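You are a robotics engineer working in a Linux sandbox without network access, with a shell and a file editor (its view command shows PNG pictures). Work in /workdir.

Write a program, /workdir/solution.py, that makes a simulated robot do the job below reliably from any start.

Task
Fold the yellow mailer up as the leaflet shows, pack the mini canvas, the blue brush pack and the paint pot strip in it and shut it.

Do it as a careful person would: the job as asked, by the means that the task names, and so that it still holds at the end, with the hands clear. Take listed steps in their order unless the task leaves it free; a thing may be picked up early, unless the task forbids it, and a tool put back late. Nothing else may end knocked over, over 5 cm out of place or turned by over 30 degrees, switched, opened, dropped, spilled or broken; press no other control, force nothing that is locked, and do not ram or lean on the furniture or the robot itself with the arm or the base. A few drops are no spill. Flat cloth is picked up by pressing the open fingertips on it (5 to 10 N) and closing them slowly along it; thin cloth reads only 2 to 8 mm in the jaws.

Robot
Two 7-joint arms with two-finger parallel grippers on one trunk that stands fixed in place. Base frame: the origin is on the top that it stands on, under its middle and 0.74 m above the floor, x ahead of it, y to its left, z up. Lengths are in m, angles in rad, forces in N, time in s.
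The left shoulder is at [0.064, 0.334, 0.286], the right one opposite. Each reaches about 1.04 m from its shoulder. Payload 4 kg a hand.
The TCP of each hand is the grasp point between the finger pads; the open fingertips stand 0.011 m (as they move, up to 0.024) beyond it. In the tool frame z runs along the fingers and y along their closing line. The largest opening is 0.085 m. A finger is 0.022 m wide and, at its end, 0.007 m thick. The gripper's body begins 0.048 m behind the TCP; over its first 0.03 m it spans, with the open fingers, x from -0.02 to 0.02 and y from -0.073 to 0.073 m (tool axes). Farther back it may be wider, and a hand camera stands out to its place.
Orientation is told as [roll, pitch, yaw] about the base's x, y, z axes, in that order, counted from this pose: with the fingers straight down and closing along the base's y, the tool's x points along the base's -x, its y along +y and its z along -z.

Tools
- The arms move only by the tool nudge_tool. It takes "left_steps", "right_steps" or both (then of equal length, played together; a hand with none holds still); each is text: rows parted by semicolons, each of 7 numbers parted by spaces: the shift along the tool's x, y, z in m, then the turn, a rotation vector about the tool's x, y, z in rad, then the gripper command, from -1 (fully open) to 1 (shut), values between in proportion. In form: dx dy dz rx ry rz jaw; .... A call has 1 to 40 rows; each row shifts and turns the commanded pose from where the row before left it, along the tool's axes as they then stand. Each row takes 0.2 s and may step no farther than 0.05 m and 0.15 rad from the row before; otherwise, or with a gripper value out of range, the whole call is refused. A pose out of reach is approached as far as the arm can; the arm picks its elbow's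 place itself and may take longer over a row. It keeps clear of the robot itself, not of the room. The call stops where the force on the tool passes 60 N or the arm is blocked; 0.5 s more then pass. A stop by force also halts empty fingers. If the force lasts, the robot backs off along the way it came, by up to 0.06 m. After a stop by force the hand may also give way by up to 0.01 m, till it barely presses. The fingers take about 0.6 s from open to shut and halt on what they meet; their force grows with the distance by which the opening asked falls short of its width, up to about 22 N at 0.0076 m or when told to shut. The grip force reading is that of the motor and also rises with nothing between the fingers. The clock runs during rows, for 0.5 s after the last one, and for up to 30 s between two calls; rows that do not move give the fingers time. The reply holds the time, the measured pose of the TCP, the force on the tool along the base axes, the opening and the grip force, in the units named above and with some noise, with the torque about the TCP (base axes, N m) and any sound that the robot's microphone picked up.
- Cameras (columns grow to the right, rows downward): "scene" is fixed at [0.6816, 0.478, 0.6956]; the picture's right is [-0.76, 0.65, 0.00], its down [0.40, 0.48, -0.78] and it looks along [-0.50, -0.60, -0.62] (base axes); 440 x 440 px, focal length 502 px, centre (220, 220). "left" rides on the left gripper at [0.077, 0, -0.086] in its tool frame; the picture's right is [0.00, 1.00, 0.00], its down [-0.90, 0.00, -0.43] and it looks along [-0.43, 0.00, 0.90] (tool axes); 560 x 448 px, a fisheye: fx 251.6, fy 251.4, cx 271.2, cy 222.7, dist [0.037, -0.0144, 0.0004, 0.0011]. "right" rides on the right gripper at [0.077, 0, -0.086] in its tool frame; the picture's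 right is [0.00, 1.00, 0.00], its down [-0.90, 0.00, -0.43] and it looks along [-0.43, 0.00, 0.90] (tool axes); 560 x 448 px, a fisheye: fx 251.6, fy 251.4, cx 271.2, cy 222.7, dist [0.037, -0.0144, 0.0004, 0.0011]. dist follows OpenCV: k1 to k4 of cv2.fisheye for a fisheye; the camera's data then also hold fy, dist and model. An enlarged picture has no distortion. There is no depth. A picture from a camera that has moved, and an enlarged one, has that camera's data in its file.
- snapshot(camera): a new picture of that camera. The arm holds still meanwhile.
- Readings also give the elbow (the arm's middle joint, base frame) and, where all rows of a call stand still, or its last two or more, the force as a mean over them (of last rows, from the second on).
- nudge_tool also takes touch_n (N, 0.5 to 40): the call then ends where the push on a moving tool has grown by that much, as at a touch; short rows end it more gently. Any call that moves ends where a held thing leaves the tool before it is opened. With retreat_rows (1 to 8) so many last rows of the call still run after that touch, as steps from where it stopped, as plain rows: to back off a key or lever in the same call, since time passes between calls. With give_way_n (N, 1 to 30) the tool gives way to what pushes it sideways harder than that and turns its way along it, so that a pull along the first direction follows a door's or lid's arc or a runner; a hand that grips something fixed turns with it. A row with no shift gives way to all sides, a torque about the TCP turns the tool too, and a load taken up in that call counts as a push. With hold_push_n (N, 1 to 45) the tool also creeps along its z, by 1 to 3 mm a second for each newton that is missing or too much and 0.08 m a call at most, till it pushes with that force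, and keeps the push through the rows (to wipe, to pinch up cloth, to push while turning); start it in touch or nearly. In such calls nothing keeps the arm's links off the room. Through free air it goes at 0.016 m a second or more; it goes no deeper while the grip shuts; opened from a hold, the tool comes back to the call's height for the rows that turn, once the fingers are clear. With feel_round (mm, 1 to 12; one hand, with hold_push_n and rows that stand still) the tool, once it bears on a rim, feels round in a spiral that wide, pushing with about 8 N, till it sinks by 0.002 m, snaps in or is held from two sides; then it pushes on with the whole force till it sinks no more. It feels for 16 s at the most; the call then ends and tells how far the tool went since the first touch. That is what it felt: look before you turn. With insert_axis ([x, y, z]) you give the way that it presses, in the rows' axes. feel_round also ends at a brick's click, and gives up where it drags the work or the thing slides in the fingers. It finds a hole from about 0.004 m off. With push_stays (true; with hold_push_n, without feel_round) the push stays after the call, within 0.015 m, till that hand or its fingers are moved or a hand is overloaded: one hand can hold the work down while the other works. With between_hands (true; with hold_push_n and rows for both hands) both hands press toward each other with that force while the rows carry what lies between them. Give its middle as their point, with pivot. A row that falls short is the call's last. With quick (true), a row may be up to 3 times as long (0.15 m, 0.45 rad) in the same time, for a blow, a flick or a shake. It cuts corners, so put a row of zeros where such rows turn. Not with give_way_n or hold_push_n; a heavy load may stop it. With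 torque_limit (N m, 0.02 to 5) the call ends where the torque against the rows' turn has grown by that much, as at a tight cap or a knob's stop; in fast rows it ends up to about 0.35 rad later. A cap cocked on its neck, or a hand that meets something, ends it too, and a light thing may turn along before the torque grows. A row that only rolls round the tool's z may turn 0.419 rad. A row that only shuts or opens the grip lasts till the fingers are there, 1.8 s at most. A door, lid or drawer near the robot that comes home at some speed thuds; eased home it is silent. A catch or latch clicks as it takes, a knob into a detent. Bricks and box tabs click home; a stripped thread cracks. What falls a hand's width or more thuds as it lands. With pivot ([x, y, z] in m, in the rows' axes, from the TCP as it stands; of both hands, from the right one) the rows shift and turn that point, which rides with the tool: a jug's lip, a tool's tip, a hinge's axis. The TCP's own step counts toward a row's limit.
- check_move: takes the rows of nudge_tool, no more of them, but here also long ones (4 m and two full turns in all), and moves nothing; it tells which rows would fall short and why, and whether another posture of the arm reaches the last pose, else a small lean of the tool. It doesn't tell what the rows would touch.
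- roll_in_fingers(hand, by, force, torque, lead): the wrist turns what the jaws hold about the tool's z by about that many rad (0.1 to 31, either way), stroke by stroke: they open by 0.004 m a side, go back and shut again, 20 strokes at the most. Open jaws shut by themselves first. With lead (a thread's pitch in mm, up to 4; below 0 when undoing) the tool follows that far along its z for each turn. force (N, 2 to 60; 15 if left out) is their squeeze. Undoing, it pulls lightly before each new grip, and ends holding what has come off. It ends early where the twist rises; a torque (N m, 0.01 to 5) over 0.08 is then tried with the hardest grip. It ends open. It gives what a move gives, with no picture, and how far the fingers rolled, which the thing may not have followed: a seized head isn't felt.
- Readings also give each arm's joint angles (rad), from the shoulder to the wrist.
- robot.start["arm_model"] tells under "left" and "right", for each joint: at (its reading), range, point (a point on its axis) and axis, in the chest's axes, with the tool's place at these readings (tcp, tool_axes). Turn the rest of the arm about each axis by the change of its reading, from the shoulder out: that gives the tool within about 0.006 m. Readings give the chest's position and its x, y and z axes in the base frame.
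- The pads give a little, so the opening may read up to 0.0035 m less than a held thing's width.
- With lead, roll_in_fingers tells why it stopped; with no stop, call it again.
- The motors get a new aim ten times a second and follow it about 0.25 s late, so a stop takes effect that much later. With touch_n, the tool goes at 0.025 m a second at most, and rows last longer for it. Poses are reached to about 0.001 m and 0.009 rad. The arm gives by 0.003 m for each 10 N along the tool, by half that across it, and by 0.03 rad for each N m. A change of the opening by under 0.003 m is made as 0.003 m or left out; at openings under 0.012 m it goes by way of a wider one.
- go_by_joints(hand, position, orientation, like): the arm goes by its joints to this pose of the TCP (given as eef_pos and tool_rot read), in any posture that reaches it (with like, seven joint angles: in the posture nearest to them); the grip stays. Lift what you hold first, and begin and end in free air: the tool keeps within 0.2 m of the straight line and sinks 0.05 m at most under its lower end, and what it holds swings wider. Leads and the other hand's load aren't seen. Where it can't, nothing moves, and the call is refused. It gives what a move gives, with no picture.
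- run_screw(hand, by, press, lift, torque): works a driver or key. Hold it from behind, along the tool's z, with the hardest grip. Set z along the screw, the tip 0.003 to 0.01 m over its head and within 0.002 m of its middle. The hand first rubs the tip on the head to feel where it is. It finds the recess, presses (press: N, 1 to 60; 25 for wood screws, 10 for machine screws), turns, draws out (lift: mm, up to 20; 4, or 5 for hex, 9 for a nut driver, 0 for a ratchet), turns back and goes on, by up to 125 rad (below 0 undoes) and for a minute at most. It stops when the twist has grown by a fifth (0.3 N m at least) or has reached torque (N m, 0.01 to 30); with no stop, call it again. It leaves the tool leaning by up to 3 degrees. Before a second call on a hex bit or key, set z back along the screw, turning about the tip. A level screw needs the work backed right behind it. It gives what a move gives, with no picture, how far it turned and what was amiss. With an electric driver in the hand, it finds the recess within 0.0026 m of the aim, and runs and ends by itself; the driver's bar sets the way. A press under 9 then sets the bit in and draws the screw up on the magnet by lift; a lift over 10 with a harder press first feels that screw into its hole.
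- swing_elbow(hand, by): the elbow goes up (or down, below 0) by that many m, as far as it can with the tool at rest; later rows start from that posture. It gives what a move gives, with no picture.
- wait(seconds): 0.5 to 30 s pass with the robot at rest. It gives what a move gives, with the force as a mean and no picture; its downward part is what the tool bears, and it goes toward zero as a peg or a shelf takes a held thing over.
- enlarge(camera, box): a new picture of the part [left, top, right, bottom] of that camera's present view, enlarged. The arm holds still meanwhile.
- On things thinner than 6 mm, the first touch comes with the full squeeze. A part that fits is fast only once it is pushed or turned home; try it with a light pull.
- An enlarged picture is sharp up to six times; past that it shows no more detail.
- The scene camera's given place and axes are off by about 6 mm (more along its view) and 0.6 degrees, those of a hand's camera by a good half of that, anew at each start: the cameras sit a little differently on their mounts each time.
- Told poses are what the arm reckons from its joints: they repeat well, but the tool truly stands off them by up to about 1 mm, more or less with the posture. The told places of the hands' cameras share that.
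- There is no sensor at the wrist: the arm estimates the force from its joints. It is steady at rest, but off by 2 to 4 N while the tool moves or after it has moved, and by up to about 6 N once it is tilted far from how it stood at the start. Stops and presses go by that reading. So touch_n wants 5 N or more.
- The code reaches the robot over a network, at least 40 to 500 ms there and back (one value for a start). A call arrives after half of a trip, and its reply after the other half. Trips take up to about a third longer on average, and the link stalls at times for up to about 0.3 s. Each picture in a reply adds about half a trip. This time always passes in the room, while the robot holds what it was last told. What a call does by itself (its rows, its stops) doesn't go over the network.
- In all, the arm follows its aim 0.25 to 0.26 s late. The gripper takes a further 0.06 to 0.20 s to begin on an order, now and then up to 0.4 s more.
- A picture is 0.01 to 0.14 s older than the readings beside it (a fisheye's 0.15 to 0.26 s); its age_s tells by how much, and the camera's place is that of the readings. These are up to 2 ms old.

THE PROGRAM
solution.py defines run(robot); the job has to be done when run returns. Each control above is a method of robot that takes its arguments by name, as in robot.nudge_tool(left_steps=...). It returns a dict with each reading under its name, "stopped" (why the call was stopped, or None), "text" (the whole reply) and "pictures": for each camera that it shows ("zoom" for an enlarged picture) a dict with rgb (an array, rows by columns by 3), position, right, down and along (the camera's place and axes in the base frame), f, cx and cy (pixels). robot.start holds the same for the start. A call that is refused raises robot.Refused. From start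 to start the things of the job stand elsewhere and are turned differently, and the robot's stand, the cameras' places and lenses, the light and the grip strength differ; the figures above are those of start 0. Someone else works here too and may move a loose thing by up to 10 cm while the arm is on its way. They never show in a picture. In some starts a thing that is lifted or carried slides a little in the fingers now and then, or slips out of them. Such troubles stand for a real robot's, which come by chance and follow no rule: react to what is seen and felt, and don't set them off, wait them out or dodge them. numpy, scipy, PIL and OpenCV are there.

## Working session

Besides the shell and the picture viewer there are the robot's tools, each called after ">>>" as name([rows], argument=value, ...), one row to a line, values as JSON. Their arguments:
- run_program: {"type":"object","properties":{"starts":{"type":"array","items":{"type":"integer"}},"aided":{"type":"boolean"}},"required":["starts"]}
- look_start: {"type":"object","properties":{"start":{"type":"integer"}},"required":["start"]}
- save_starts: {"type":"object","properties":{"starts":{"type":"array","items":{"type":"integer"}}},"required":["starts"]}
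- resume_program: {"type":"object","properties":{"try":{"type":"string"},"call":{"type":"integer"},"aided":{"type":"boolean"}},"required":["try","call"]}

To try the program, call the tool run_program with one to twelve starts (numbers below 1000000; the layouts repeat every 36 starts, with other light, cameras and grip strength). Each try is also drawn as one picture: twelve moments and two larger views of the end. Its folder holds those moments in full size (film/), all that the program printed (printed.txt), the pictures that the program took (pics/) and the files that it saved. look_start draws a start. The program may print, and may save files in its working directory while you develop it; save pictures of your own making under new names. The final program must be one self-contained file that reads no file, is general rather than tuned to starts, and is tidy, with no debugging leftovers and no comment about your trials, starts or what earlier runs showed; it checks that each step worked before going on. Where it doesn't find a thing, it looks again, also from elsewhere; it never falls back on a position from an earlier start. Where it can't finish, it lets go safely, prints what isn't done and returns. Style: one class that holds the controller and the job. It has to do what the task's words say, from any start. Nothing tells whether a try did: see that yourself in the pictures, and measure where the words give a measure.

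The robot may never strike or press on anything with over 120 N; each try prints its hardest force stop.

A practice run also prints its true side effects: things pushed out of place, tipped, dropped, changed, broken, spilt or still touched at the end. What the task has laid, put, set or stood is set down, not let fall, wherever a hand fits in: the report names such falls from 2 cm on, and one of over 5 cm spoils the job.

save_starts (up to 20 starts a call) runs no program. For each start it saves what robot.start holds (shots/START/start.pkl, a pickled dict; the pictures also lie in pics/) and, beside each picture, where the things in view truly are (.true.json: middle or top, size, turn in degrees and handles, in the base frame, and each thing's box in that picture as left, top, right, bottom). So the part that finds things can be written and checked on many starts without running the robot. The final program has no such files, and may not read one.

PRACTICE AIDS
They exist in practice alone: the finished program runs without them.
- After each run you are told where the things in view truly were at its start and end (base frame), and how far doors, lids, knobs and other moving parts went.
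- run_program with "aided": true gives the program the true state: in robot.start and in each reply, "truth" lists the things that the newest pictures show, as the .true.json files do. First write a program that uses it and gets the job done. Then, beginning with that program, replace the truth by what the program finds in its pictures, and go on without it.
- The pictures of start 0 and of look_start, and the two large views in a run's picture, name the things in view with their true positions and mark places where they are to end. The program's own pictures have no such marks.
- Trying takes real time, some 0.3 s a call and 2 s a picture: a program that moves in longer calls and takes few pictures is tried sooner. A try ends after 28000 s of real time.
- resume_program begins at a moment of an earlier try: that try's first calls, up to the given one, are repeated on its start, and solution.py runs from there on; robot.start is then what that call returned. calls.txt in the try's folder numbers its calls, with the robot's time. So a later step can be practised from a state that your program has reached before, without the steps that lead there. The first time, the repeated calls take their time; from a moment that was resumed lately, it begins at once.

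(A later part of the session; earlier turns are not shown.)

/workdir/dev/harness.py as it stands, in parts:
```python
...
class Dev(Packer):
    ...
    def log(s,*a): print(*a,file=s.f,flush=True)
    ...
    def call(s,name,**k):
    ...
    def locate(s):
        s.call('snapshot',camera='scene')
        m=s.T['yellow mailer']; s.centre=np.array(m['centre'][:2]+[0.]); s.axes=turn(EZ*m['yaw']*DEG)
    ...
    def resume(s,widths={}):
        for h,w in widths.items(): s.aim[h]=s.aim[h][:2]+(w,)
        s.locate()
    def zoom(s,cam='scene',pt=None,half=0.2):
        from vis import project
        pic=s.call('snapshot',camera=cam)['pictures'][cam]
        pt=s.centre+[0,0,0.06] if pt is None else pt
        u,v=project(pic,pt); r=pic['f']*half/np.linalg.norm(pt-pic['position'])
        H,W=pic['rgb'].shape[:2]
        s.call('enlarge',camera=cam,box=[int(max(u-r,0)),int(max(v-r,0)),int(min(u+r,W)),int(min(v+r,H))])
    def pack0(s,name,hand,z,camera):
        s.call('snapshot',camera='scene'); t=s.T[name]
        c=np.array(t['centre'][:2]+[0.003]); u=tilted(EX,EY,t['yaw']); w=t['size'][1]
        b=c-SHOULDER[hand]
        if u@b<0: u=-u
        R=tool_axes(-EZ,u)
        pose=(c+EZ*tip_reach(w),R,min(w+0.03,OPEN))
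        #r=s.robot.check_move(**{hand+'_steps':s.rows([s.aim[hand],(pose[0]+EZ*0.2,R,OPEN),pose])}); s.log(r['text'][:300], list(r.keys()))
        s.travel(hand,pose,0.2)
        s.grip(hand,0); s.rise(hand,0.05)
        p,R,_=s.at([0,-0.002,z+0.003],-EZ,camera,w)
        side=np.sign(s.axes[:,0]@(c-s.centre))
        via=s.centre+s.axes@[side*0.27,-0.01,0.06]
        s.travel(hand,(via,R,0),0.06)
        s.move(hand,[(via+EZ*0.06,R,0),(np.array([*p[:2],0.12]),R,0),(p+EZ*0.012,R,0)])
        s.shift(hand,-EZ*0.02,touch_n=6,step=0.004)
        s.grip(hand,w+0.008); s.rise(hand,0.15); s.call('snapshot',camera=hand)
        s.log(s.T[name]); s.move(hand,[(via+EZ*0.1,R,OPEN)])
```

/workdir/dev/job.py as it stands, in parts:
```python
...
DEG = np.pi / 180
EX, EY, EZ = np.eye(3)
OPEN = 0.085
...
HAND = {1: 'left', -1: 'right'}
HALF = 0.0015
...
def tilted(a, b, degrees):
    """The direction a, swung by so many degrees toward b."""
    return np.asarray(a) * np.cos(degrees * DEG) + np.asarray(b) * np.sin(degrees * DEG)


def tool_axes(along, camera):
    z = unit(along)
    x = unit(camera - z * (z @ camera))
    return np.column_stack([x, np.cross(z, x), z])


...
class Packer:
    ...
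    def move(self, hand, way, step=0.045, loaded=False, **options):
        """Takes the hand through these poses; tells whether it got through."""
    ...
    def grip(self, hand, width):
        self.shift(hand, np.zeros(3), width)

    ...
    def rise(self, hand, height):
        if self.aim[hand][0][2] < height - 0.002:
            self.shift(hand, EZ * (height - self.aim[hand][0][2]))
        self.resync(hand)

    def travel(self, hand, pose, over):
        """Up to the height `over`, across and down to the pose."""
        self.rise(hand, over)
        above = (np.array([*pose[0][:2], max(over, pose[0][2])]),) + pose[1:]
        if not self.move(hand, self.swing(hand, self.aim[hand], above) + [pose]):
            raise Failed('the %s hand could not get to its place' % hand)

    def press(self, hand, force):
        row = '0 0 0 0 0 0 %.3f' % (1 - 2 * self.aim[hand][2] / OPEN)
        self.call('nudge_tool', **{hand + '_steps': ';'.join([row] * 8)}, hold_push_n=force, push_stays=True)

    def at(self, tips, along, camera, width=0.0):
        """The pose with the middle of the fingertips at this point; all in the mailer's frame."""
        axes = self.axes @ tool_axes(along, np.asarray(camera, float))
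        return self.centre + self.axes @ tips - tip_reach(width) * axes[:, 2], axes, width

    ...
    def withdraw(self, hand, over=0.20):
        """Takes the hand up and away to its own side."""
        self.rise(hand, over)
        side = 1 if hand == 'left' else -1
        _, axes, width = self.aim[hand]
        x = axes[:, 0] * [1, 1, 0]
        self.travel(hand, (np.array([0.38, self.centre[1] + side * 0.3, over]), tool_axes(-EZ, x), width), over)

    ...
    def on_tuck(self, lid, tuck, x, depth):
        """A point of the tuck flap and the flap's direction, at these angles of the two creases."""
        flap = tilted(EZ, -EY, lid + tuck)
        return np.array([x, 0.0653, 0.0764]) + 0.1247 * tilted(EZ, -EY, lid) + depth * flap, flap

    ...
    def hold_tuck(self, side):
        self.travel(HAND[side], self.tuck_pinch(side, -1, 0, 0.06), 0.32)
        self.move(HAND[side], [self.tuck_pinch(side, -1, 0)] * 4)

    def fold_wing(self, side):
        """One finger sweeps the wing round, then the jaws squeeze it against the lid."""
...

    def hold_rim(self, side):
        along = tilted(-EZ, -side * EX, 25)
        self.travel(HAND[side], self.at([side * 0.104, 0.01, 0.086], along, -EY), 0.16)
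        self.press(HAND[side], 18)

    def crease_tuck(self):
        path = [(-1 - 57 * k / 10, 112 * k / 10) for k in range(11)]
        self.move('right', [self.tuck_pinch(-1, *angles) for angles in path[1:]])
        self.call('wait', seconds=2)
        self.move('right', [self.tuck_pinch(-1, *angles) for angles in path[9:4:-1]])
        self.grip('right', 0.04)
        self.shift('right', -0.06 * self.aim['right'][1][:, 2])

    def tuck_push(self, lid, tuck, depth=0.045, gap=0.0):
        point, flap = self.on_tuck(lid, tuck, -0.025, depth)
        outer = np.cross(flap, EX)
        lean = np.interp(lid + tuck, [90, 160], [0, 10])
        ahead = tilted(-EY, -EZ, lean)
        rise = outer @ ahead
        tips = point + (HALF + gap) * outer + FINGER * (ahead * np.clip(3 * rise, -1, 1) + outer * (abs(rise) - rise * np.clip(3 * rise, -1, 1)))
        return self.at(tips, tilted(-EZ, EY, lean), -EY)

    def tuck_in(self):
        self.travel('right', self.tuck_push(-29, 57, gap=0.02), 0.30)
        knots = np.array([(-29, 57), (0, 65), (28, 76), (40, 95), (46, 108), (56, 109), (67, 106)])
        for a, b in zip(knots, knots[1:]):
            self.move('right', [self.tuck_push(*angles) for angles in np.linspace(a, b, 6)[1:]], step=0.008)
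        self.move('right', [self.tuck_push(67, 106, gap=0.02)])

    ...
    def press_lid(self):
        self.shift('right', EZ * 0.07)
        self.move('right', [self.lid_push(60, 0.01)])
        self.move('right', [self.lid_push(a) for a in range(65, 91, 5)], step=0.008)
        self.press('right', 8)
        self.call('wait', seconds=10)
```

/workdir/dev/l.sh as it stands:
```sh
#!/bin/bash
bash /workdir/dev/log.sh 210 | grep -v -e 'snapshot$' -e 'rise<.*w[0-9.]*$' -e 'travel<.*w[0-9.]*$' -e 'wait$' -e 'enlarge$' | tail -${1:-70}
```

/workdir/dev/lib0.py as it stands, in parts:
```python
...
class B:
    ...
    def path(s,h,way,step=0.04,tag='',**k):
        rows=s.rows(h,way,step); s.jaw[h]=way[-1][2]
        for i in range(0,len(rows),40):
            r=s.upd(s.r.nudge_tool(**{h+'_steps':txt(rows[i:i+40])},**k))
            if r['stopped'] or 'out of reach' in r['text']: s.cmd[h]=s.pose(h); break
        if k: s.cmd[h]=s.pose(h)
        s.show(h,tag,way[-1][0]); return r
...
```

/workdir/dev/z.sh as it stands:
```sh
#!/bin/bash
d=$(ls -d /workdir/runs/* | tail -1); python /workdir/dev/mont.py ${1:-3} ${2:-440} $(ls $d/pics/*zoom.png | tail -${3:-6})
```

View /workdir/start0/pics/000_scene.png

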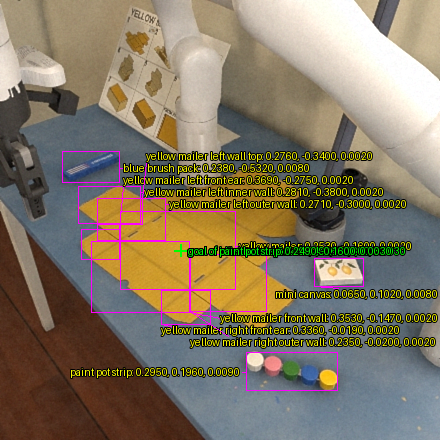

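```bash
cd /workdir; for d in runs/00[1-6]*; do echo $d; ls $d/pics | grep png | tr '\n' ' '; echo; done; cat dev/log.sh; cat dev/kin.py; cat dev/mont.py
```

```text
runs/003_start8
000_left.png 000_right.png 000_scene.png 001_zoom.png 002_zoom.png 003_zoom.png 004_zoom.png 005_zoom.png 
runs/004_start5
000_left.png 000_right.png 000_scene.png 002_left.png 003_zoom.png 004_zoom.png 005_zoom.png 006_zoom.png 007_zoom.png 008_zoom.png 009_zoom.png 010_zoom.png 011_zoom.png 015_left.png 016_zoom.png 
runs/005_start5
000_left.png 000_right.png 000_scene.png 002_left.png 003_zoom.png 004_zoom.png 005_zoom.png 006_zoom.png 007_zoom.png 008_zoom.png 009_zoom.png 010_zoom.png 011_zoom.png 017_left.png 018_zoom.png 020_left.png 021_zoom.png 024_left.png 025_zoom.png 027_left.png 028_zoom.png 031_left.png 032_zoom.png 
runs/006_start7
000_left.png 000_right.png 000_scene.png 018_right.png 019_scene.png 
#!/bin/bash
d=$(ls -d /workdir/runs/* | tail -1); echo $d; cat $d/log.txt | cut -c1-${1:-220}
import numpy as np
def rot(axis,a):
    x,y,z=axis; c,s=np.cos(a),np.sin(a); t=1-c
    return np.array([[c+x*x*t,x*y*t-z*s,x*z*t+y*s],[x*y*t+z*s,c+y*y*t,y*z*t-x*s],[x*z*t-y*s,y*z*t+x*s,c+z*z*t]])
def logr(R):
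    v=0.5*np.array([R[2,1]-R[1,2],R[0,2]-R[2,0],R[1,0]-R[0,1]]); s=np.linalg.norm(v); c=(np.trace(R)-1)/2
    if s<1e-6 and c<0:
        a=(R+np.eye(3))/2; k=np.argmax(np.diag(a)); return np.pi*a[k]/np.sqrt(a[k,k])
    return v*(np.arctan2(s,c)/s if s>1e-9 else 1)
class Arm:
    def __init__(s,m,chest):
        s.at=np.array(m['at']); s.lim=np.array(m['range']); s.pt=np.array(m['point'])+chest
        s.ax=np.array(m['axis']); s.ax/=np.linalg.norm(s.ax,axis=1)[:,None]
        s.tcp=np.array(m['tcp'])+chest; u,_,v=np.linalg.svd(np.array(m['tool_axes']).T); s.R=u@v
    def fk(s,q):
        R=np.eye(3); t=np.zeros(3); P=[];A=[]
        for i in range(7):
            P.append(R@s.pt[i]+t); A.append(R@s.ax[i])
            Q=rot(s.ax[i],q[i]-s.at[i]); t=t+R@(s.pt[i]-Q@s.pt[i]); R=R@Q
        return R@s.tcp+t,R@s.R,np.array(P),np.array(A)
    def ik(s,p,R,q,it=40,center=0.0):
        q=np.array(q,float); mid=s.lim.mean(1); half=(s.lim[:,1]-s.lim[:,0])/2
        for k in range(it):
            pp,RR,P,A=s.fk(q)
            e=np.r_[p-pp,0.3*logr(R@RR.T)]
            J=np.vstack([np.cross(A,pp-P).T,0.3*A.T])
            Ji=J.T@np.linalg.inv(J@J.T+1e-5*np.eye(6))
            dq=Ji@e
            if center and k<it-8:
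                g=-((q-mid)/half)**7/half
                dq+=center*(g-Ji@(J@g))
            elif np.linalg.norm(e)<2e-5: break
            q=np.clip(q+dq*min(1,0.4/(np.abs(dq).max()+1e-9)),s.lim[:,0],s.lim[:,1])
        return q,np.linalg.norm(e)
    def margin(s,q): return np.minimum(q-s.lim[:,0],s.lim[:,1]-q).min()
import sys
from PIL import Image, ImageDraw
def mont(fs,out,cols=3,w=None):
    ims=[Image.open(f).convert('RGB') for f in fs]
    if w: ims=[i.resize((w,int(i.height*w/i.width)),Image.LANCZOS) for i in ims]
    W=max(i.width for i in ims);H=max(i.height for i in ims)
    M=Image.new('RGB',(W*min(cols,len(ims)),H*((len(ims)+cols-1)//cols)))
    for k,(i,f) in enumerate(zip(ims,fs)):
        ImageDraw.Draw(i).text((3,3),f.split('/')[-1],fill=(255,0,0))
        M.paste(i,((k%cols)*W,(k//cols)*H))
    M.save(out)
if __name__=='__main__':
    mont(sys.argv[3:],'/tmp/m.png',int(sys.argv[1]),int(sys.argv[2]) or None)
```

```bash
cd /workdir; python dev/mont.py 3 400 runs/004_start5/pics/00[3-8]_zoom.png
```

```text
(no output)
```

View /tmp/m.png

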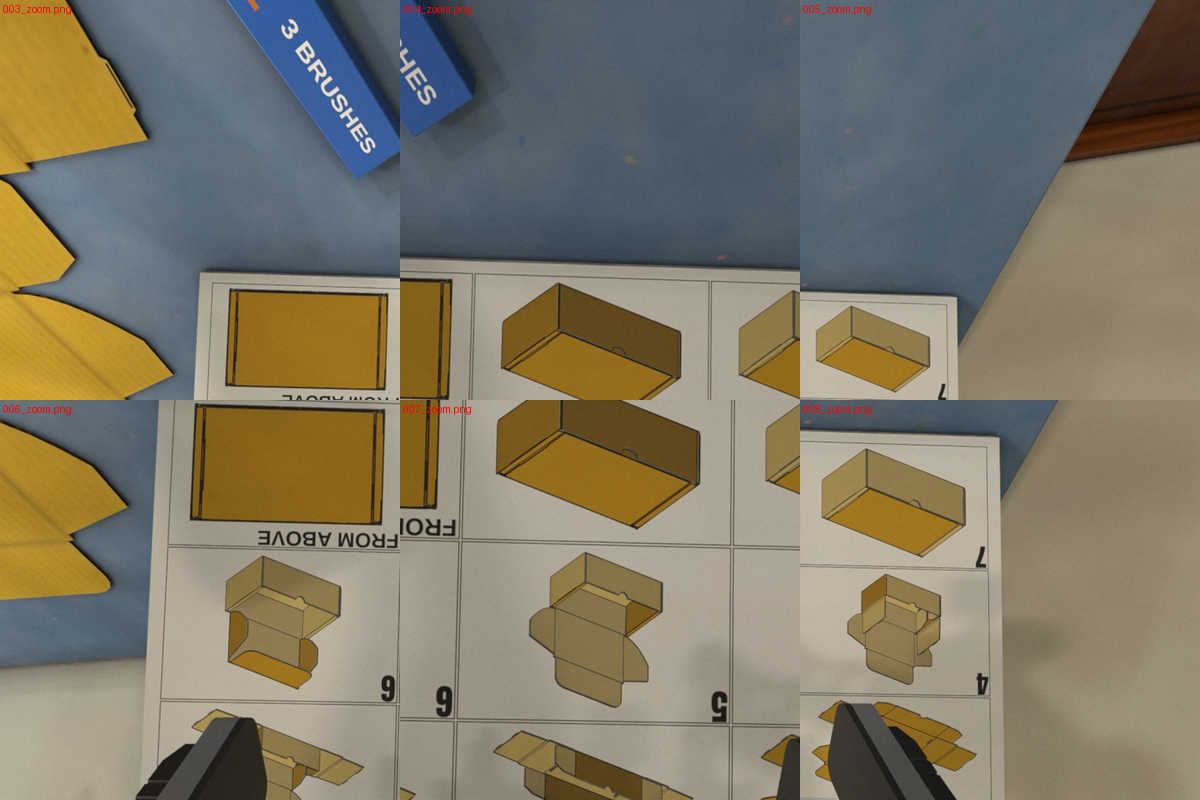

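```bash
cd /workdir; cat runs/030_start19/solution.py; python - <<'E'
import re
s=open('dev/job.py').read()
old=s[s.index("    def hold_rim(self, side):"):s.index("    def crease_tuck(self):")]
new='''    def hold_rim(self, side):
        """Sets both fingertips on the outer edge of a side wall, clear of the lid's way."""
        self.travel(HAND[side], self.at([side * 0.1085, -0.01, 0.083], tilted(-EZ, -side * EX, 30), side * EX, 0.06), 0.18)
        self.press(HAND[side], 16)

'''
s=s.replace(old,new)
s=s.replace("""hold_push_n=force, push_stays=True)""","""hold_push_n=force, push_stays=True,
                  insert_axis=list(-self.aim[hand][1][2]))""")
open('dev/job.py','w').write(s)
s=open('dev/harness.py').read()
s=s.replace("""        R=tool_axes(-EZ,u)
""","""        R=tool_axes(-EZ,u); off=0.0145 if 'strip' in name else 0; c=c+u*off
""").replace("p,R,_=s.at([0,-0.002,z+0.003],-EZ,camera,w)","p,R,_=s.at([0,-0.002,z+0.003]+off*camera,-EZ,camera,w)")
open('dev/harness.py','w').write(s)
E
cat runs/030_start19/log.txt | cut -c1-200 | grep -v -e 'snapshot$' | tail -50
```

```text
import sys; sys.path.insert(0,'/workdir/dev')
from harness import *
def run(robot):
    s=Dev(robot)
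    s.resume({'right':0.04,'left':0})
    s.withdraw('right'); s.locate()
    s.pack0('mini canvas','left',0.003,-EY); s.locate()
    s.pack0('blue brush pack','right',0.019,EX); s.locate()
    s.pack0('paint pot strip','left',0.035,-EX); s.locate(); s.zoom()
    try:
        s.hold_tuck(1); s.fold_wing(-1); s.zoom()
        s.grip('left',0.06); s.withdraw('left',0.32); s.locate()
        s.hold_tuck(-1); s.fold_wing(1); s.zoom()
    except Failed as e: s.log(e)
13 324 grip<pack0 L tip[-1 -1 7] e[0 0 0] F[1 1 0] w62.0
14 326 rise<pack0 L tip[-1 -1 131] e[0 0 0] F[0 2 1] w62.0
{'name': 'mini canvas', 'centre': [0.301, -0.24, 0.011], 'size': [0.08, 0.054, 0.016], 'yaw': 0.0, 'tilt': 0, 'foot_top_z': [0.003, 0.019]}
16 329 pack0 L tip[270 -9 149] e[0 1 0] F[1 1 0] w85.0
19 338 travel<pack0 R tip[-397 54 8] e[-1 1 -1] F[1 -2 1] w64.8
20 339 grip<pack0 R tip[-397 54 3] e[0 1 0] F[1 0 0] w33.5
21 340 rise<pack0 R tip[-396 53 26] e[0 0 0] F[1 -1 -1] w33.5
22 341 rise<travel R tip[-396 54 36] e[0 1 0] F[1 0 -1] w33.5
23 348 travel<pack0 R tip[-270 -11 36] e[0 -1 0] F[-1 -1 0] w33.5
24 351 pack0 R tip[0 -3 33] e[0 -1 -1] F[1 -1 0] w33.5
25 353 pack0 R tip[0 -4 21] e[0 -2 7] F[1 0 1] w33.5 STOP stopped in row 6 (right hand): the force on the tool changed by as much as was asked; the 
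26 354 grip<pack0 R tip[0 -4 22] e[0 0 0] F[1 -1 0] w42.5
27 355 rise<pack0 R tip[0 -4 128] e[0 0 0] F[1 -1 0] w42.8
{'name': 'blue brush pack', 'centre': [0.303, -0.242, 0.027], 'size': [0.14, 0.034, 0.016], 'yaw': 89.0, 'tilt': 0, 'foot_top_z': [0.019, 0.035]}
29 358 pack0 R tip[-269 -11 149] e[1 -2 0] F[0 0 1] w84.9
32 360 rise<travel L tip[270 -9 190] e[0 1 1] F[0 -1 1] w85.0
33 363 travel<pack0 L tip[456 -56 7] e[1 0 0] F[2 1 0] w57.3
34 365 grip<pack0 L tip[456 -55 3] e[1 1 0] F[1 1 1] w26.7
35 365 rise<pack0 L tip[456 -55 26] e[1 1 0] F[3 0 -1] w26.7
36 366 rise<travel L tip[455 -56 36] e[0 0 0] F[2 0 0] w26.7
37 370 travel<pack0 L tip[270 -9 36] e[0 1 -1] F[2 2 0] w26.7
38 372 pack0 L tip[125 -5 95] e[125 -3 45] F[2 1 1] w0.0 STOP stopped in row 6 (left hand): the held thing left the tool; the commanded pose is now the 
39 374 pack0 L tip[0 -2 50] e[0 0 1] F[3 2 0] w0.0
40 376 pack0 L tip[0 -2 35] e[-1 0 5] F[1 1 2] w0.0 STOP stopped in row 6 (left hand): the force on the tool changed by as much as was asked; the c
41 377 grip<pack0 L tip[0 -2 35] e[0 0 0] F[2 1 1] w34.7
42 379 rise<pack0 L tip[1 -2 126] e[1 0 -1] F[2 2 0] w34.7
{'name': 'paint pot strip', 'centre': [0.252, -0.067, 0.009], 'size': [0.143, 0.027, 0.018], 'yaw': 119.0, 'tilt': 180, 'foot_top_z': [0.0, 0.018]}
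44 381 pack0 L tip[270 -10 149] e[0 0 1] F[2 1 0] w85.0
47 381 zoom enlarge
48 383 rise<travel L tip[270 -11 309] e[0 -1 1] F[1 1 0] w85.0
49 391 travel<hold_tuck L tip[24 68 236] e[-1 -1 0] F[0 0 0] w60.5
50 392 hold_tuck L tip[24 67 236] e[-1 -1 0] F[0 0 -1] w2.8
51 394 rise<travel R tip[-270 -12 308] e[0 -2 0] F[1 -2 0] w84.9
52 398 travel<fold_wing R tip[-190 139 145] e[0 0 0] F[1 0 1] w84.9
53 401 fold_wing R tip[-125 85 145] e[-1 1 0] F[-1 2 0] w85.0 llw=38 box(302, -237, 92, 0)
54 403 fold_wing R tip[-94 70 146] e[0 1 1] F[-2 2 -1] w85.0 llw=90 box(303, -237, 91, 0)
55 404 fold_wing R tip[-64 71 145] e[0 1 0] F[0 -1 -1] w85.0 llw=132 l=-2 box(304, -238, 91, 0)
56 406 fold_wing R tip[-55 62 145] e[0 0 0] F[1 -1 0] w11.5 llw=167 l=0 box(297, -240, 90, 0)
57 413 fold_wing wait
58 415 fold_wing R tip[-140 50 145] e[0 0 0] F[2 0 0] w84.9 llw=99 box(297, -239, 90, 0)
60 415 zoom enlarge
61 417 grip L tip[24 67 241] e[-1 -1 0] F[2 0 2] w60.1
62 418 rise<withdraw L tip[24 66 301] e[-1 -2 0] F[1 1 1] w60.1
63 421 travel<withdraw L tip[299 -81 301] e[-1 0 0] F[2 1 0] w60.1
65 422 rise<travel R tip[-141 48 316] e[0 1 0] F[1 0 -2] w84.9
66 431 travel<hold_tuck R tip[-25 68 269] e[0 -1 1] F[1 -1 0] w60.1 rbe=90
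67 432 travel<hold_tuck R tip[-24 67 237] e[1 -1 1] F[1 -1 0] w60.1
68 434 hold_tuck R tip[-24 67 237] e[1 -1 1] F[1 -1 0] w3.1 box(297, -240, 90, 0)
69 439 travel<fold_wing L tip[186 108 316] e[-5 -31 173] F[5 1 -2] w84.9 ['left hand out of reach, approached as far as the arm can: row 24 (row 24: joint 4 at its end (1 is at the shoulder); short by
the left hand could not get to its place
```

```bash
cd /workdir; cat > solution.py <<'E'
import sys; sys.path.insert(0,'/workdir/dev')
from harness import *
def run(robot):
    s=Dev(robot)
    s.resume({'right':0.04,'left':0})
    s.withdraw('right'); s.locate()
    s.pack0('mini canvas','left',0.003,-EY); s.locate()
    s.pack0('blue brush pack','right',0.019,EX); s.locate()
    s.pack0('paint pot strip','left',0.035,-EX); s.locate(); s.zoom()
    try:
        s.hold_tuck(1); s.fold_wing(-1)
        s.grip('left',0.06); s.withdraw('left',0.32); s.locate()
        s.hold_tuck(-1); s.fold_wing(1); s.locate()
        s.hold_rim(1); s.zoom()
    except Failed as e: s.log(e)
E
```

```text
(no output)
```

>>> resume_program(try="029_start19", call=132, aided=true)

```text
start 19: the program ran to its end; ended at 459 s after 73 calls; force stops 0; side effects: kit box flap is still touched; kit box right side is still touched; kit box right roll is still touched; picture: runs/032_start19/film.png
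truly, at the start (base frame, m): yellow mailer middle [0.353, -0.167, 0.002], turned 97.0 degrees; mini canvas middle [0.088, 0.072, 0.008], turned -94.0 degrees; yellow mailer inside top [0.349, -0.168, 0.003], turned 97.0 degrees; blue brush pack middle [0.246, -0.636, 0.008], turned -137.0 degrees; paint pot strip middle [0.355, 0.215, 0.009], turned 149.0 degrees; yellow mailer right outer wall middle [0.336, -0.027, 0.002], turned to -0.0 degrees (shut 90.0, open 0.0); yellow mailer right front ear middle [0.437, -0.027, 0.002], turned to -0.0 degrees (shut 90.0, open 0.0); yellow mailer right wall top middle [0.331, 0.013, 0.002], turned to 0.0 degrees (shut 90.0, open 0.0); yellow mailer right inner wall middle [0.327, 0.053, 0.002], turned to 0.0 degrees (shut 90.0, open 0.0); yellow mailer front wall middle [0.454, -0.155, 0.002], turned to 0.0 degrees (shut 90.0, open 0.0); yellow mailer right back ear middle [0.238, -0.051, 0.002], turned to 0.0 degrees (shut 90.0, open 0.0); yellow mailer back wall middle [0.252, -0.179, 0.002], turned to -0.0 degrees (shut 90.0, open 0.0); yellow mailer right lid wing middle [0.138, -0.072, 0.002], turned to 0.0 degrees (shut 90.0, open 0.0); yellow mailer left front ear middle [0.468, -0.283, 0.002], turned to -0.0 degrees (shut 90.0, open 0.0); yellow mailer left outer wall middle [0.37, -0.307, 0.002], turned to -0.0 degrees (shut 90.0, open 0.0); yellow mailer lid middle [0.153, -0.191, 0.002], turned to -0.0 degrees (shut 90.0, open 0.0)
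truly, at the end (base frame, m): yellow mailer middle [0.296, -0.24, 0.002], turned 90.0 degrees; mini canvas middle [0.298, -0.241, 0.011], turned 0.0 degrees; yellow mailer inside top [0.292, -0.24, 0.003], turned 90.0 degrees; blue brush pack middle [0.299, -0.243, 0.027], turned 90.0 degrees; paint pot strip middle [0.299, -0.242, 0.044], turned 90.0 degrees; yellow mailer right wall top middle [0.296, -0.141, 0.076], turned to 91.7 degrees (shut 90.0, open 0.0); yellow mailer tuck flap middle [0.227, -0.24, 0.235], turned to 0.7 degrees (shut 90.0, open 0.0); yellow mailer right outer wall middle [0.296, -0.137, 0.039], turned to 90.3 degrees (shut 90.0, open 0.0); yellow mailer right inner wall middle [0.296, -0.144, 0.039], turned to 87.8 degrees (shut 90.0, open 0.0); yellow mailer right back ear middle [0.261, -0.14, 0.038], turned to 90.0 degrees (shut 90.0, open 0.0); yellow mailer right lid wing middle [0.258, -0.152, 0.14], turned to 98.7 degrees (shut 90.0, open 0.0); yellow mailer lid middle [0.23, -0.24, 0.139], turned to -1.5 degrees (shut 90.0, open 0.0); yellow mailer front wall middle [0.361, -0.24, 0.039], turned to 89.5 degrees (shut 90.0, open 0.0); yellow mailer left lid wing middle [0.258, -0.327, 0.14], turned to 100.1 degrees (shut 90.0, open 0.0); yellow mailer back wall middle [0.232, -0.24, 0.039], turned to 89.7 degrees (shut 90.0, open 0.0); yellow mailer left wall top middle [0.296, -0.34, 0.076], turned to 92.8 degrees (shut 90.0, open 0.0)
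truly, parts that move: yellow mailer right outer wall turns from 90 (shut) to 0 (open) degrees: -0 at the start, -0 to 90.3 on the way, 90.3 at the end; yellow mailer right front ear turns from 90 (shut) to 0 (open) degrees: -0 at the start, -0 to 89.6 on the way, 89.6 at the end; yellow mailer right wall top turns from 90 (shut) to 0 (open) degrees: 0 at the start, 0 to 91.9 on the way, 91.7 at the end; yellow mailer right inner wall turns from 90 (shut) to 0 (open) degrees: 0 at the start, 0 to 87.8 on the way, 87.8 at the end; yellow mailer front wall turns from 90 (shut) to 0 (open) degrees: 0 at the start, 0 to 89.5 on the way, 89.5 at the end; yellow mailer right back ear turns from 90 (shut) to 0 (open) degrees: 0 at the start, 0 to 90 on the way, 90 at the end; yellow mailer back wall turns from 90 (shut) to 0 (open) degrees: -0 at the start, -0 to 89.9 on the way, 89.7 at the end; yellow mailer right lid wing turns from 90 (shut) to 0 (open) degrees: 0 at the start, 0 to 167.6 on the way, 98.7 at the end
```

```bash
cd /workdir; bash dev/l.sh 42; bash dev/z.sh 2 500 2
```

```text
/workdir/runs/032_start19
1 301 locate<resume snapshot lwt=93 low=90 liw=86 lfe=90 lbe=90 fw=89 bw=89 riw=88 rwt=92 box(299, -240, 90, 0)
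3 305 travel<withdraw R tip[-300 -81 177] e[0 0 0] F[0 -1 0] w39.7 row=90
6 310 travel<pack0 L tip[312 212 11] e[0 1 -1] F[0 0 2] w84.3 rbe=90
7 311 grip<pack0 L tip[312 211 3] e[0 0 0] F[0 -1 1] w53.9
11 321 pack0 L tip[0 -1 18] e[0 1 0] F[1 0 1] w53.9
12 323 pack0 L tip[-1 -2 5] e[-1 0 7] F[1 0 0] w53.9 STOP stopped in row 5 (left hand): the force on the tool changed by as much as was asked; the c box(300, -240, 90, 0)
13 325 grip<pack0 L tip[-1 -2 7] e[0 0 0] F[1 -1 0] w62.0
{'name': 'mini canvas', 'centre': [0.301, -0.241, 0.011], 'size': [0.08, 0.054, 0.016], 'yaw': 0.0, 'tilt': 0, 'foot_top_z': [0.003, 0.019]}
16 329 pack0 L tip[270 -10 150] e[0 0 1] F[1 1 2] w85.0 rfe=90
20 339 grip<pack0 R tip[-397 55 2] e[-1 1 -1] F[2 -1 0] w33.5
24 352 pack0 R tip[0 -2 34] e[0 0 0] F[1 -1 0] w33.5 box(299, -240, 90, 0)
25 354 pack0 R tip[-1 -1 21] e[-1 1 7] F[1 -1 2] w33.5 STOP stopped in row 5 (right hand): the force on the tool changed by as much as was asked; the 
26 355 grip<pack0 R tip[1 -1 22] e[1 1 0] F[1 -1 0] w42.5
27 357 rise<pack0 R tip[0 -1 127] e[0 1 0] F[0 -2 0] w42.5 box(298, -240, 90, 0)
{'name': 'blue brush pack', 'centre': [0.3, -0.242, 0.027], 'size': [0.14, 0.034, 0.016], 'yaw': 90.0, 'tilt': 0, 'foot_top_z': [0.019, 0.035]}
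29 359 pack0 R tip[-271 -10 149] e[-1 0 0] F[1 -1 0] w84.9
34 366 grip<pack0 L tip[447 -69 3] e[0 0 0] F[2 -2 1] w26.4
38 375 pack0 L tip[-14 -1 50] e[1 1 0] F[1 0 -1] w26.4
39 377 pack0 L tip[-15 -1 38] e[0 1 8] F[1 1 2] w26.4 STOP stopped in row 6 (left hand): the force on the tool changed by as much as was asked; the c
40 378 grip<pack0 L tip[-15 -1 38] e[0 0 0] F[0 1 1] w34.7
{'name': 'paint pot strip', 'centre': [0.3, -0.242, 0.044], 'size': [0.143, 0.027, 0.018], 'yaw': 90.0, 'tilt': 0, 'foot_top_z': [0.035, 0.053]}
43 381 pack0 L tip[270 -12 149] e[0 -2 1] F[0 2 0] w85.0 l=-2
49 392 hold_tuck L tip[24 68 236] e[-1 0 0] F[0 0 0] w2.8 l=0
50 394 rise<travel R tip[-270 -11 289] e[0 0 0] F[1 -1 0] w84.9 box(297, -240, 90, 0)
52 400 fold_wing R tip[-64 71 145] e[-1 0 0] F[-1 0 0] w85.0 llw=132 tf=2 l=-2 box(302, -238, 91, 0)
53 403 fold_wing R tip[-55 62 145] e[0 0 0] F[2 0 0] w9.6 llw=170 tf=0 box(298, -240, 90, 0)
54 408 fold_wing wait l=0 box(297, -240, 90, 0)
55 410 fold_wing R tip[-135 49 145] e[-1 0 0] F[1 0 0] w84.9 llw=100 box(296, -240, 90, 0)
56 412 grip L tip[24 68 241] e[-1 -1 0] F[1 1 0] w60.1
62 428 hold_tuck R tip[-24 68 236] e[0 0 1] F[1 -1 1] w2.8 box(295, -240, 90, 0)
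64 439 fold_wing L tip[64 69 145] e[0 -1 0] F[6 2 -2] w85.0 rlw=131 tf=2 l=-2 box(300, -241, 89, 0)
65 441 fold_wing L tip[54 61 145] e[-1 -1 0] F[3 0 0] w12.1 rlw=167 box(297, -240, 90, 0)
67 449 fold_wing L tip[135 48 145] e[0 -1 0] F[3 2 0] w84.9 rlw=99 box(296, -240, 90, 0)
71 459 press<hold_rim L tip[107 -10 74] e[-1 0 -10] F[4 4 16] w62.3
```

View /tmp/m.png

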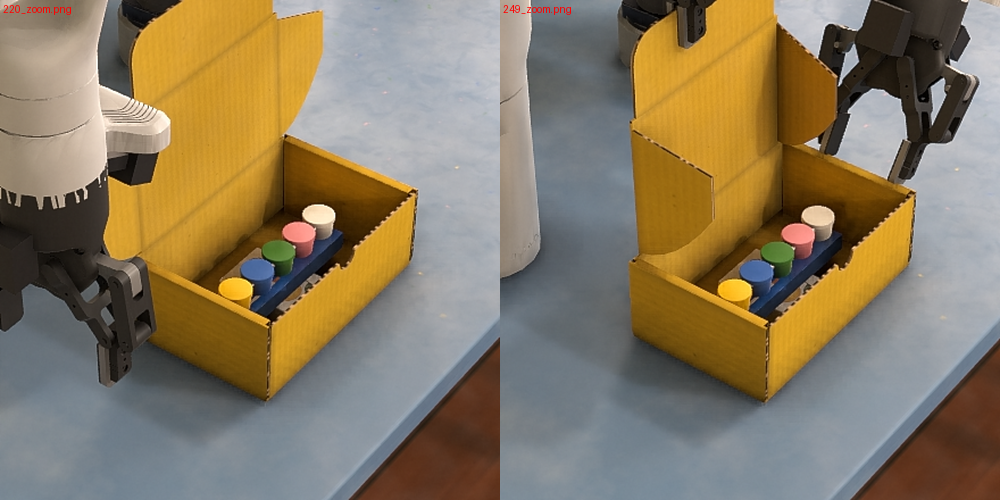

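```bash
cd /workdir; tail -3 runs/032_start19/calls.txt | cut -c1-150; cat > solution.py <<'E'
import sys; sys.path.insert(0,'/workdir/dev')
from harness import *
def run(robot):
    s=Dev(robot)
    s.resume({'right':0.0,'left':0.06})
    try:
        s.crease_tuck(); s.zoom()
        s.locate(); s.tuck_in(); s.zoom()
        s.press_lid(); s.zoom()
        s.rise('right',0.2); s.rise('left',0.2); s.call('wait',seconds=5); s.zoom()
        s.call('wait',seconds=25); s.zoom()
    except Failed as e: s.log(e)
E
```

```text
203 458.6 s nudge_tool
204 458.8 s snapshot
205 459.1 s enlarge
```

>>> resume_program(try="032_start19", call=204, aided=true)

```text
start 19: the program ran to its end; ended at 548 s after 36 calls; force stops 0; side effects: none; picture: runs/033_start19/film.png
truly, at the start (base frame, m): yellow mailer middle [0.353, -0.167, 0.002], turned 97.0 degrees; mini canvas middle [0.088, 0.072, 0.008], turned -94.0 degrees; yellow mailer inside top [0.349, -0.168, 0.003], turned 97.0 degrees; blue brush pack middle [0.246, -0.636, 0.008], turned -137.0 degrees; paint pot strip middle [0.355, 0.215, 0.009], turned 149.0 degrees; yellow mailer right outer wall middle [0.336, -0.027, 0.002], turned to -0.0 degrees (shut 90.0, open 0.0); yellow mailer right front ear middle [0.437, -0.027, 0.002], turned to -0.0 degrees (shut 90.0, open 0.0); yellow mailer right wall top middle [0.331, 0.013, 0.002], turned to 0.0 degrees (shut 90.0, open 0.0); yellow mailer right inner wall middle [0.327, 0.053, 0.002], turned to 0.0 degrees (shut 90.0, open 0.0); yellow mailer front wall middle [0.454, -0.155, 0.002], turned to 0.0 degrees (shut 90.0, open 0.0); yellow mailer right back ear middle [0.238, -0.051, 0.002], turned to 0.0 degrees (shut 90.0,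 open 0.0); yellow mailer back wall middle [0.252, -0.179, 0.002], turned to -0.0 degrees (shut 90.0, open 0.0); yellow mailer right lid wing middle [0.138, -0.072, 0.002], turned to 0.0 degrees (shut 90.0, open 0.0); yellow mailer left front ear middle [0.468, -0.283, 0.002], turned to -0.0 degrees (shut 90.0, open 0.0); yellow mailer left outer wall middle [0.37, -0.307, 0.002], turned to -0.0 degrees (shut 90.0, open 0.0); yellow mailer lid middle [0.153, -0.191, 0.002], turned to -0.0 degrees (shut 90.0, open 0.0)
truly, at the end (base frame, m): yellow mailer middle [0.296, -0.241, 0.002], turned 90.0 degrees; mini canvas middle [0.298, -0.242, 0.011], turned 0.0 degrees; yellow mailer inside top [0.292, -0.241, 0.003], turned 90.0 degrees; blue brush pack middle [0.299, -0.243, 0.027], turned 90.0 degrees; paint pot strip middle [0.299, -0.242, 0.044], turned 90.0 degrees; yellow mailer tuck flap middle [0.295, -0.241, 0.202], turned to 68.1 degrees (shut 90.0, open 0.0); yellow mailer right lid wing middle [0.274, -0.153, 0.131], turned to 98.5 degrees (shut 90.0, open 0.0); yellow mailer lid middle [0.246, -0.241, 0.137], turned to 14.6 degrees (shut 90.0, open 0.0); yellow mailer left lid wing middle [0.273, -0.328, 0.131], turned to 99.9 degrees (shut 90.0, open 0.0); yellow mailer right wall top middle [0.296, -0.141, 0.076], turned to 91.5 degrees (shut 90.0, open 0.0); yellow mailer left wall top middle [0.296, -0.341, 0.076], turned to 92.0 degrees (shut 90.0, open 0.0); yellow mailer front wall middle [0.361, -0.241, 0.039], turned to 89.5 degrees (shut 90.0, open 0.0); yellow mailer right outer wall middle [0.296, -0.137, 0.039], turned to 89.6 degrees (shut 90.0, open 0.0); yellow mailer right inner wall middle [0.296, -0.144, 0.039], turned to 87.9 degrees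 (shut 90.0, open 0.0); yellow mailer left front ear middle [0.332, -0.341, 0.038], turned to 89.6 degrees (shut 90.0, open 0.0); yellow mailer right back ear middle [0.261, -0.141, 0.038], turned to 89.6 degrees (shut 90.0, open 0.0)
truly, parts that move: yellow mailer right outer wall turns from 90 (shut) to 0 (open) degrees: -0 at the start, -0 to 90.3 on the way, 89.6 at the end; yellow mailer right front ear turns from 90 (shut) to 0 (open) degrees: -0 at the start, -0 to -0 on the way, -0 at the end; yellow mailer right wall top turns from 90 (shut) to 0 (open) degrees: 0 at the start, 0 to 91.9 on the way, 91.5 at the end; yellow mailer right inner wall turns from 90 (shut) to 0 (open) degrees: 0 at the start, 0 to 87.9 on the way, 87.9 at the end; yellow mailer front wall turns from 90 (shut) to 0 (open) degrees: 0 at the start, 0 to 89.5 on the way, 89.5 at the end; yellow mailer right back ear turns from 90 (shut) to 0 (open) degrees: 0 at the start, 0 to 90.5 on the way, 89.6 at the end; yellow mailer back wall turns from 90 (shut) to 0 (open) degrees: -0 at the start, -0 to 91 on the way, 89 at the end; yellow mailer right lid wing turns from 90 (shut) to 0 (open) degrees: 0 at the start, 0 to 167.6 on the way, 98.5 at the end
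```

```bash
cd /workdir; bash dev/l.sh 42; bash dev/z.sh 3 400 5
```

```text
/workdir/runs/033_start19
1 459 locate<resume snapshot rwt=92 row=90 riw=88 rbe=90 rlw=99 l=-2 fw=90 llw=100 bw=90 lwt=93 box(296, -240, 90, 0)
2 462 crease_tuck R tip[-25 144 165] e[0 1 2] F[5 0 6] w3.1 tf=111 l=-54 bw=87
4 466 crease_tuck R tip[-25 112 216] e[0 0 0] F[3 -2 2] w2.8 tf=57 l=-29 bw=89
5 468 grip<crease_tuck R tip[-25 111 218] e[0 0 0] F[2 -2 0] w40.0
6 469 crease_tuck R tip[-25 84 271] e[0 0 0] F[2 -2 0] w40.0
12 480 tuck_in R tip[-25 36 221] e[0 -1 0] F[1 0 0] w0.0 tf=71 l=-5 bw=91
13 483 tuck_in R tip[-25 -45 178] e[0 -1 0] F[0 0 1] w0.0 tf=76 l=27
14 485 tuck_in R tip[-25 -59 141] e[0 0 1] F[1 -2 3] w0.0 tf=96 l=39
15 487 tuck_in R tip[-25 -58 123] e[0 -1 1] F[0 -4 4] w0.0 tf=109 l=45 lfe=90
16 489 tuck_in R tip[-26 -63 102] e[-1 -1 1] F[2 -3 3] w0.0 tf=112
17 491 tuck_in R tip[-25 -68 79] e[0 -1 1] F[1 -1 1] w0.0 tf=74 liw=87
18 492 tuck_in R tip[-25 -88 81] e[0 -1 0] F[1 0 1] w0.0 tf=64
21 493 press_lid R tip[-25 -88 152] e[0 -1 1] F[1 -1 1] w0.0 l=19 box(296, -241, 90, 0)
22 494 press_lid R tip[-21 -32 139] e[-1 -1 0] F[2 -3 1] w0.0 tf=68 l=6 bw=89
23 498 press_lid R tip[-20 -51 79] e[0 -1 1] F[1 -2 3] w0.0 tf=96 l=15
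24 500 press<press_lid R tip[-20 -52 72] e[0 -1 -5] F[0 -2 4] w0.0 tf=104
25 511 press_lid wait tf=114
28 513 rise R tip[-20 -51 159] e[0 0 -17] F[1 -1 0] w0.0 tf=68
29 514 rise L tip[108 -9 139] e[0 2 -44] F[3 0 0] w60.1 STOP stopped in row 3 (left hand): the held thing left the tool; the commanded pose is now the 
30 515 rise L tip[107 -10 184] e[0 0 0] F[2 2 -2] w60.1
```

View /tmp/m.png

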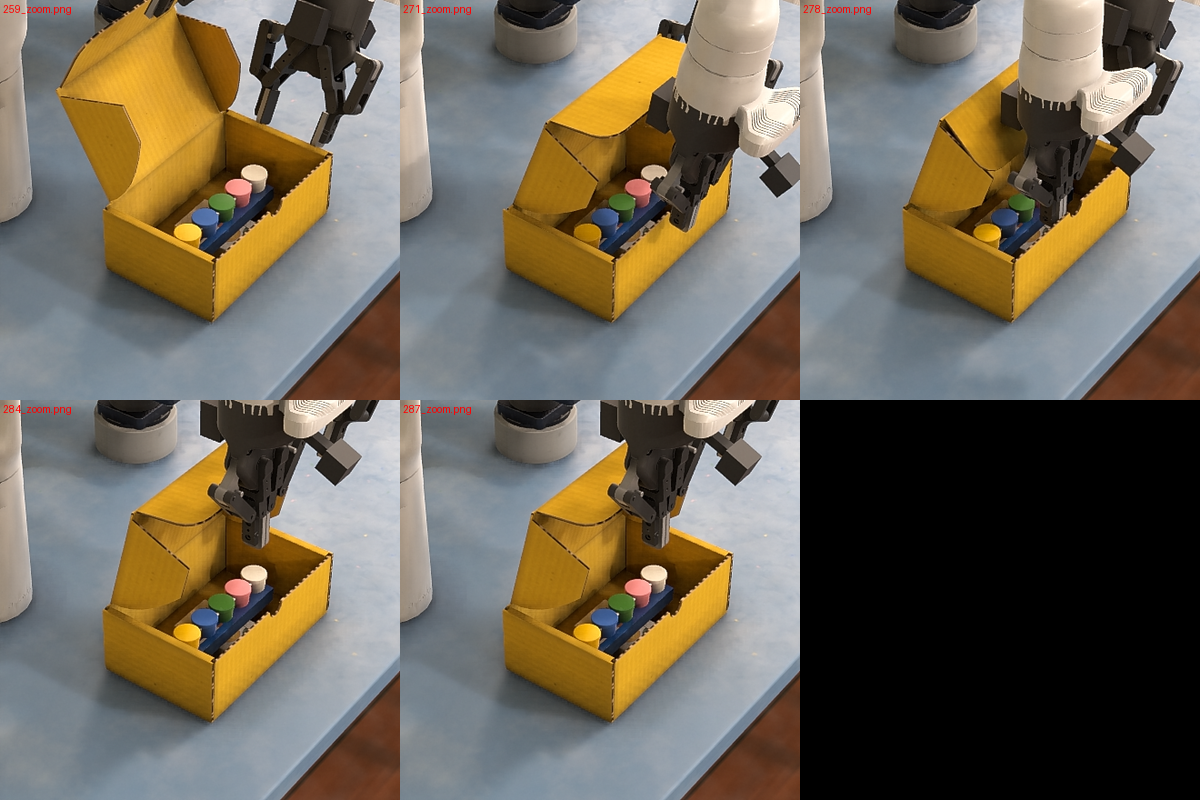

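```bash
cd /workdir; python - <<'E'
s=open('dev/job.py').read()
old=s[s.index("    def tuck_push(self"):]
new='''    def on_corner(self, lid, tuck, gap=0.0):
        """The jaws astride the lid's front edge: one fingertip on the tuck flap, the other on the lid."""
        width, lean = 0.055, 15
        depth = min(0.045, (width * np.cos((lid - lean) * DEG) - 0.002) / np.sin(tuck * DEG))
        point, flap = self.on_tuck(lid, tuck, -0.01, depth)
        tips = point + (HALF + gap) * np.cross(flap, EX) + width / 2 * tilted(EY, EZ, lean)
        return self.at(tips, tilted(-EZ, EY, lean), -EX, width)

    def on_lid(self, lid, reach, lean):
        """The open jaws with the rear fingertip on the lid, this far from its crease."""
        point = np.array([-0.01, 0.0653, 0.0764]) + reach * tilted(EZ, -EY, lid) + HALF * tilted(EY, EZ, lid)
        return self.at(point - OPEN / 2 * tilted(EY, EZ, lean), tilted(-EZ, EY, lean), -EX, OPEN)

    def tuck_in(self):
        self.travel('right', self.on_corner(-29, 57, gap=0.02), 0.30)
        knots = np.array([(-29, 57), (0, 65), (28, 78), (38, 95), (44, 109), (54, 112), (64, 111)])
        for a, b in zip(knots, knots[1:]):
            self.move('right', [self.on_corner(*angles) for angles in np.linspace(a, b, 6)[1:]], step=0.008)

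    def press_lid(self):
        self.move('right', [self.on_lid(*values) for values in np.linspace((67, 0.07, 10), (70, 0.08, 0), 5)])
        self.move('right', [self.on_lid(lid, 0.09, 0) for lid in range(73, 90, 4)], step=0.008)
        self.press('right', 8)
        self.call('wait', seconds=10)
'''
s=s.replace(old,new)
open('dev/job.py','w').write(s)
E
```

```text
(no output)
```

>>> resume_program(try="032_start19", call=204, aided=true)

```text
start 19: the program ran to its end; ended at 540 s after 34 calls; force stops 0; side effects: none; picture: runs/034_start19/film.png
truly, at the start (base frame, m): yellow mailer middle [0.353, -0.167, 0.002], turned 97.0 degrees; mini canvas middle [0.088, 0.072, 0.008], turned -94.0 degrees; yellow mailer inside top [0.349, -0.168, 0.003], turned 97.0 degrees; blue brush pack middle [0.246, -0.636, 0.008], turned -137.0 degrees; paint pot strip middle [0.355, 0.215, 0.009], turned 149.0 degrees; yellow mailer right outer wall middle [0.336, -0.027, 0.002], turned to -0.0 degrees (shut 90.0, open 0.0); yellow mailer right front ear middle [0.437, -0.027, 0.002], turned to -0.0 degrees (shut 90.0, open 0.0); yellow mailer right wall top middle [0.331, 0.013, 0.002], turned to 0.0 degrees (shut 90.0, open 0.0); yellow mailer right inner wall middle [0.327, 0.053, 0.002], turned to 0.0 degrees (shut 90.0, open 0.0); yellow mailer front wall middle [0.454, -0.155, 0.002], turned to 0.0 degrees (shut 90.0, open 0.0); yellow mailer right back ear middle [0.238, -0.051, 0.002], turned to 0.0 degrees (shut 90.0, open 0.0); yellow mailer back wall middle [0.252, -0.179, 0.002], turned to -0.0 degrees (shut 90.0, open 0.0); yellow mailer right lid wing middle [0.138, -0.072, 0.002], turned to 0.0 degrees (shut 90.0, open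 0.0); yellow mailer left front ear middle [0.468, -0.283, 0.002], turned to -0.0 degrees (shut 90.0, open 0.0); yellow mailer left outer wall middle [0.37, -0.307, 0.002], turned to -0.0 degrees (shut 90.0, open 0.0); yellow mailer lid middle [0.153, -0.191, 0.002], turned to -0.0 degrees (shut 90.0, open 0.0)
truly, at the end (base frame, m): yellow mailer middle [0.299, -0.242, 0.002], turned 91.0 degrees; paint pot strip middle [0.302, -0.243, 0.044], turned 91.0 degrees; yellow mailer right wall top middle [0.297, -0.142, 0.076], turned to 91.5 degrees (shut 90.0, open 0.0); yellow mailer lid middle [0.299, -0.242, 0.074], turned to 91.1 degrees (shut 90.0, open 0.0); yellow mailer front wall middle [0.364, -0.24, 0.039], turned to 89.3 degrees (shut 90.0, open 0.0); yellow mailer tuck flap middle [0.36, -0.24, 0.038], turned to 88.6 degrees (shut 90.0, open 0.0); yellow mailer right lid wing middle [0.296, -0.154, 0.046], turned to 98.5 degrees (shut 90.0, open 0.0); yellow mailer left wall top middle [0.301, -0.342, 0.076], turned to 92.3 degrees (shut 90.0, open 0.0); yellow mailer right outer wall middle [0.297, -0.138, 0.039], turned to 89.7 degrees (shut 90.0, open 0.0); yellow mailer right inner wall middle [0.297, -0.145, 0.039], turned to 87.9 degrees (shut 90.0, open 0.0); yellow mailer left lid wing middle [0.3, -0.329, 0.046], turned to 99.8 degrees (shut 90.0, open 0.0); yellow mailer left front ear middle [0.337, -0.341, 0.038], turned to 89.6 degrees (shut 90.0, open 0.0); yellow mailer left inner wall middle [0.301, -0.338, 0.039], turned to 87.2 degrees (shut 90.0, open 0.0); yellow mailer left outer wall middle [0.301, -0.345, 0.039], turned to 89.7 degrees (shut 90.0, open 0.0); yellow mailer back wall middle [0.236, -0.243, 0.039], turned to 91.0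 degrees (shut 90.0, open 0.0); yellow mailer left back ear middle [0.267, -0.343, 0.037], turned to 89.6 degrees (shut 90.0, open 0.0)
truly, parts that move: yellow mailer right outer wall turns from 90 (shut) to 0 (open) degrees: -0 at the start, -0 to 90.3 on the way, 89.7 at the end; yellow mailer right front ear turns from 90 (shut) to 0 (open) degrees: -0 at the start, -0 to -0 on the way, -0 at the end; yellow mailer right wall top turns from 90 (shut) to 0 (open) degrees: 0 at the start, 0 to 91.7 on the way, 91.5 at the end; yellow mailer right inner wall turns from 90 (shut) to 0 (open) degrees: 0 at the start, 0 to 87.9 on the way, 87.9 at the end; yellow mailer front wall turns from 90 (shut) to 0 (open) degrees: 0 at the start, 0 to 89.5 on the way, 89.3 at the end; yellow mailer right back ear turns from 90 (shut) to 0 (open) degrees: 0 at the start, 0 to 0 on the way, 0 at the end; yellow mailer back wall turns from 90 (shut) to 0 (open) degrees: -0 at the start, -0 to 91 on the way, 91 at the end; yellow mailer right lid wing turns from 90 (shut) to 0 (open) degrees: 0 at the start, 0 to 98.7 on the way, 98.5 at the end
```

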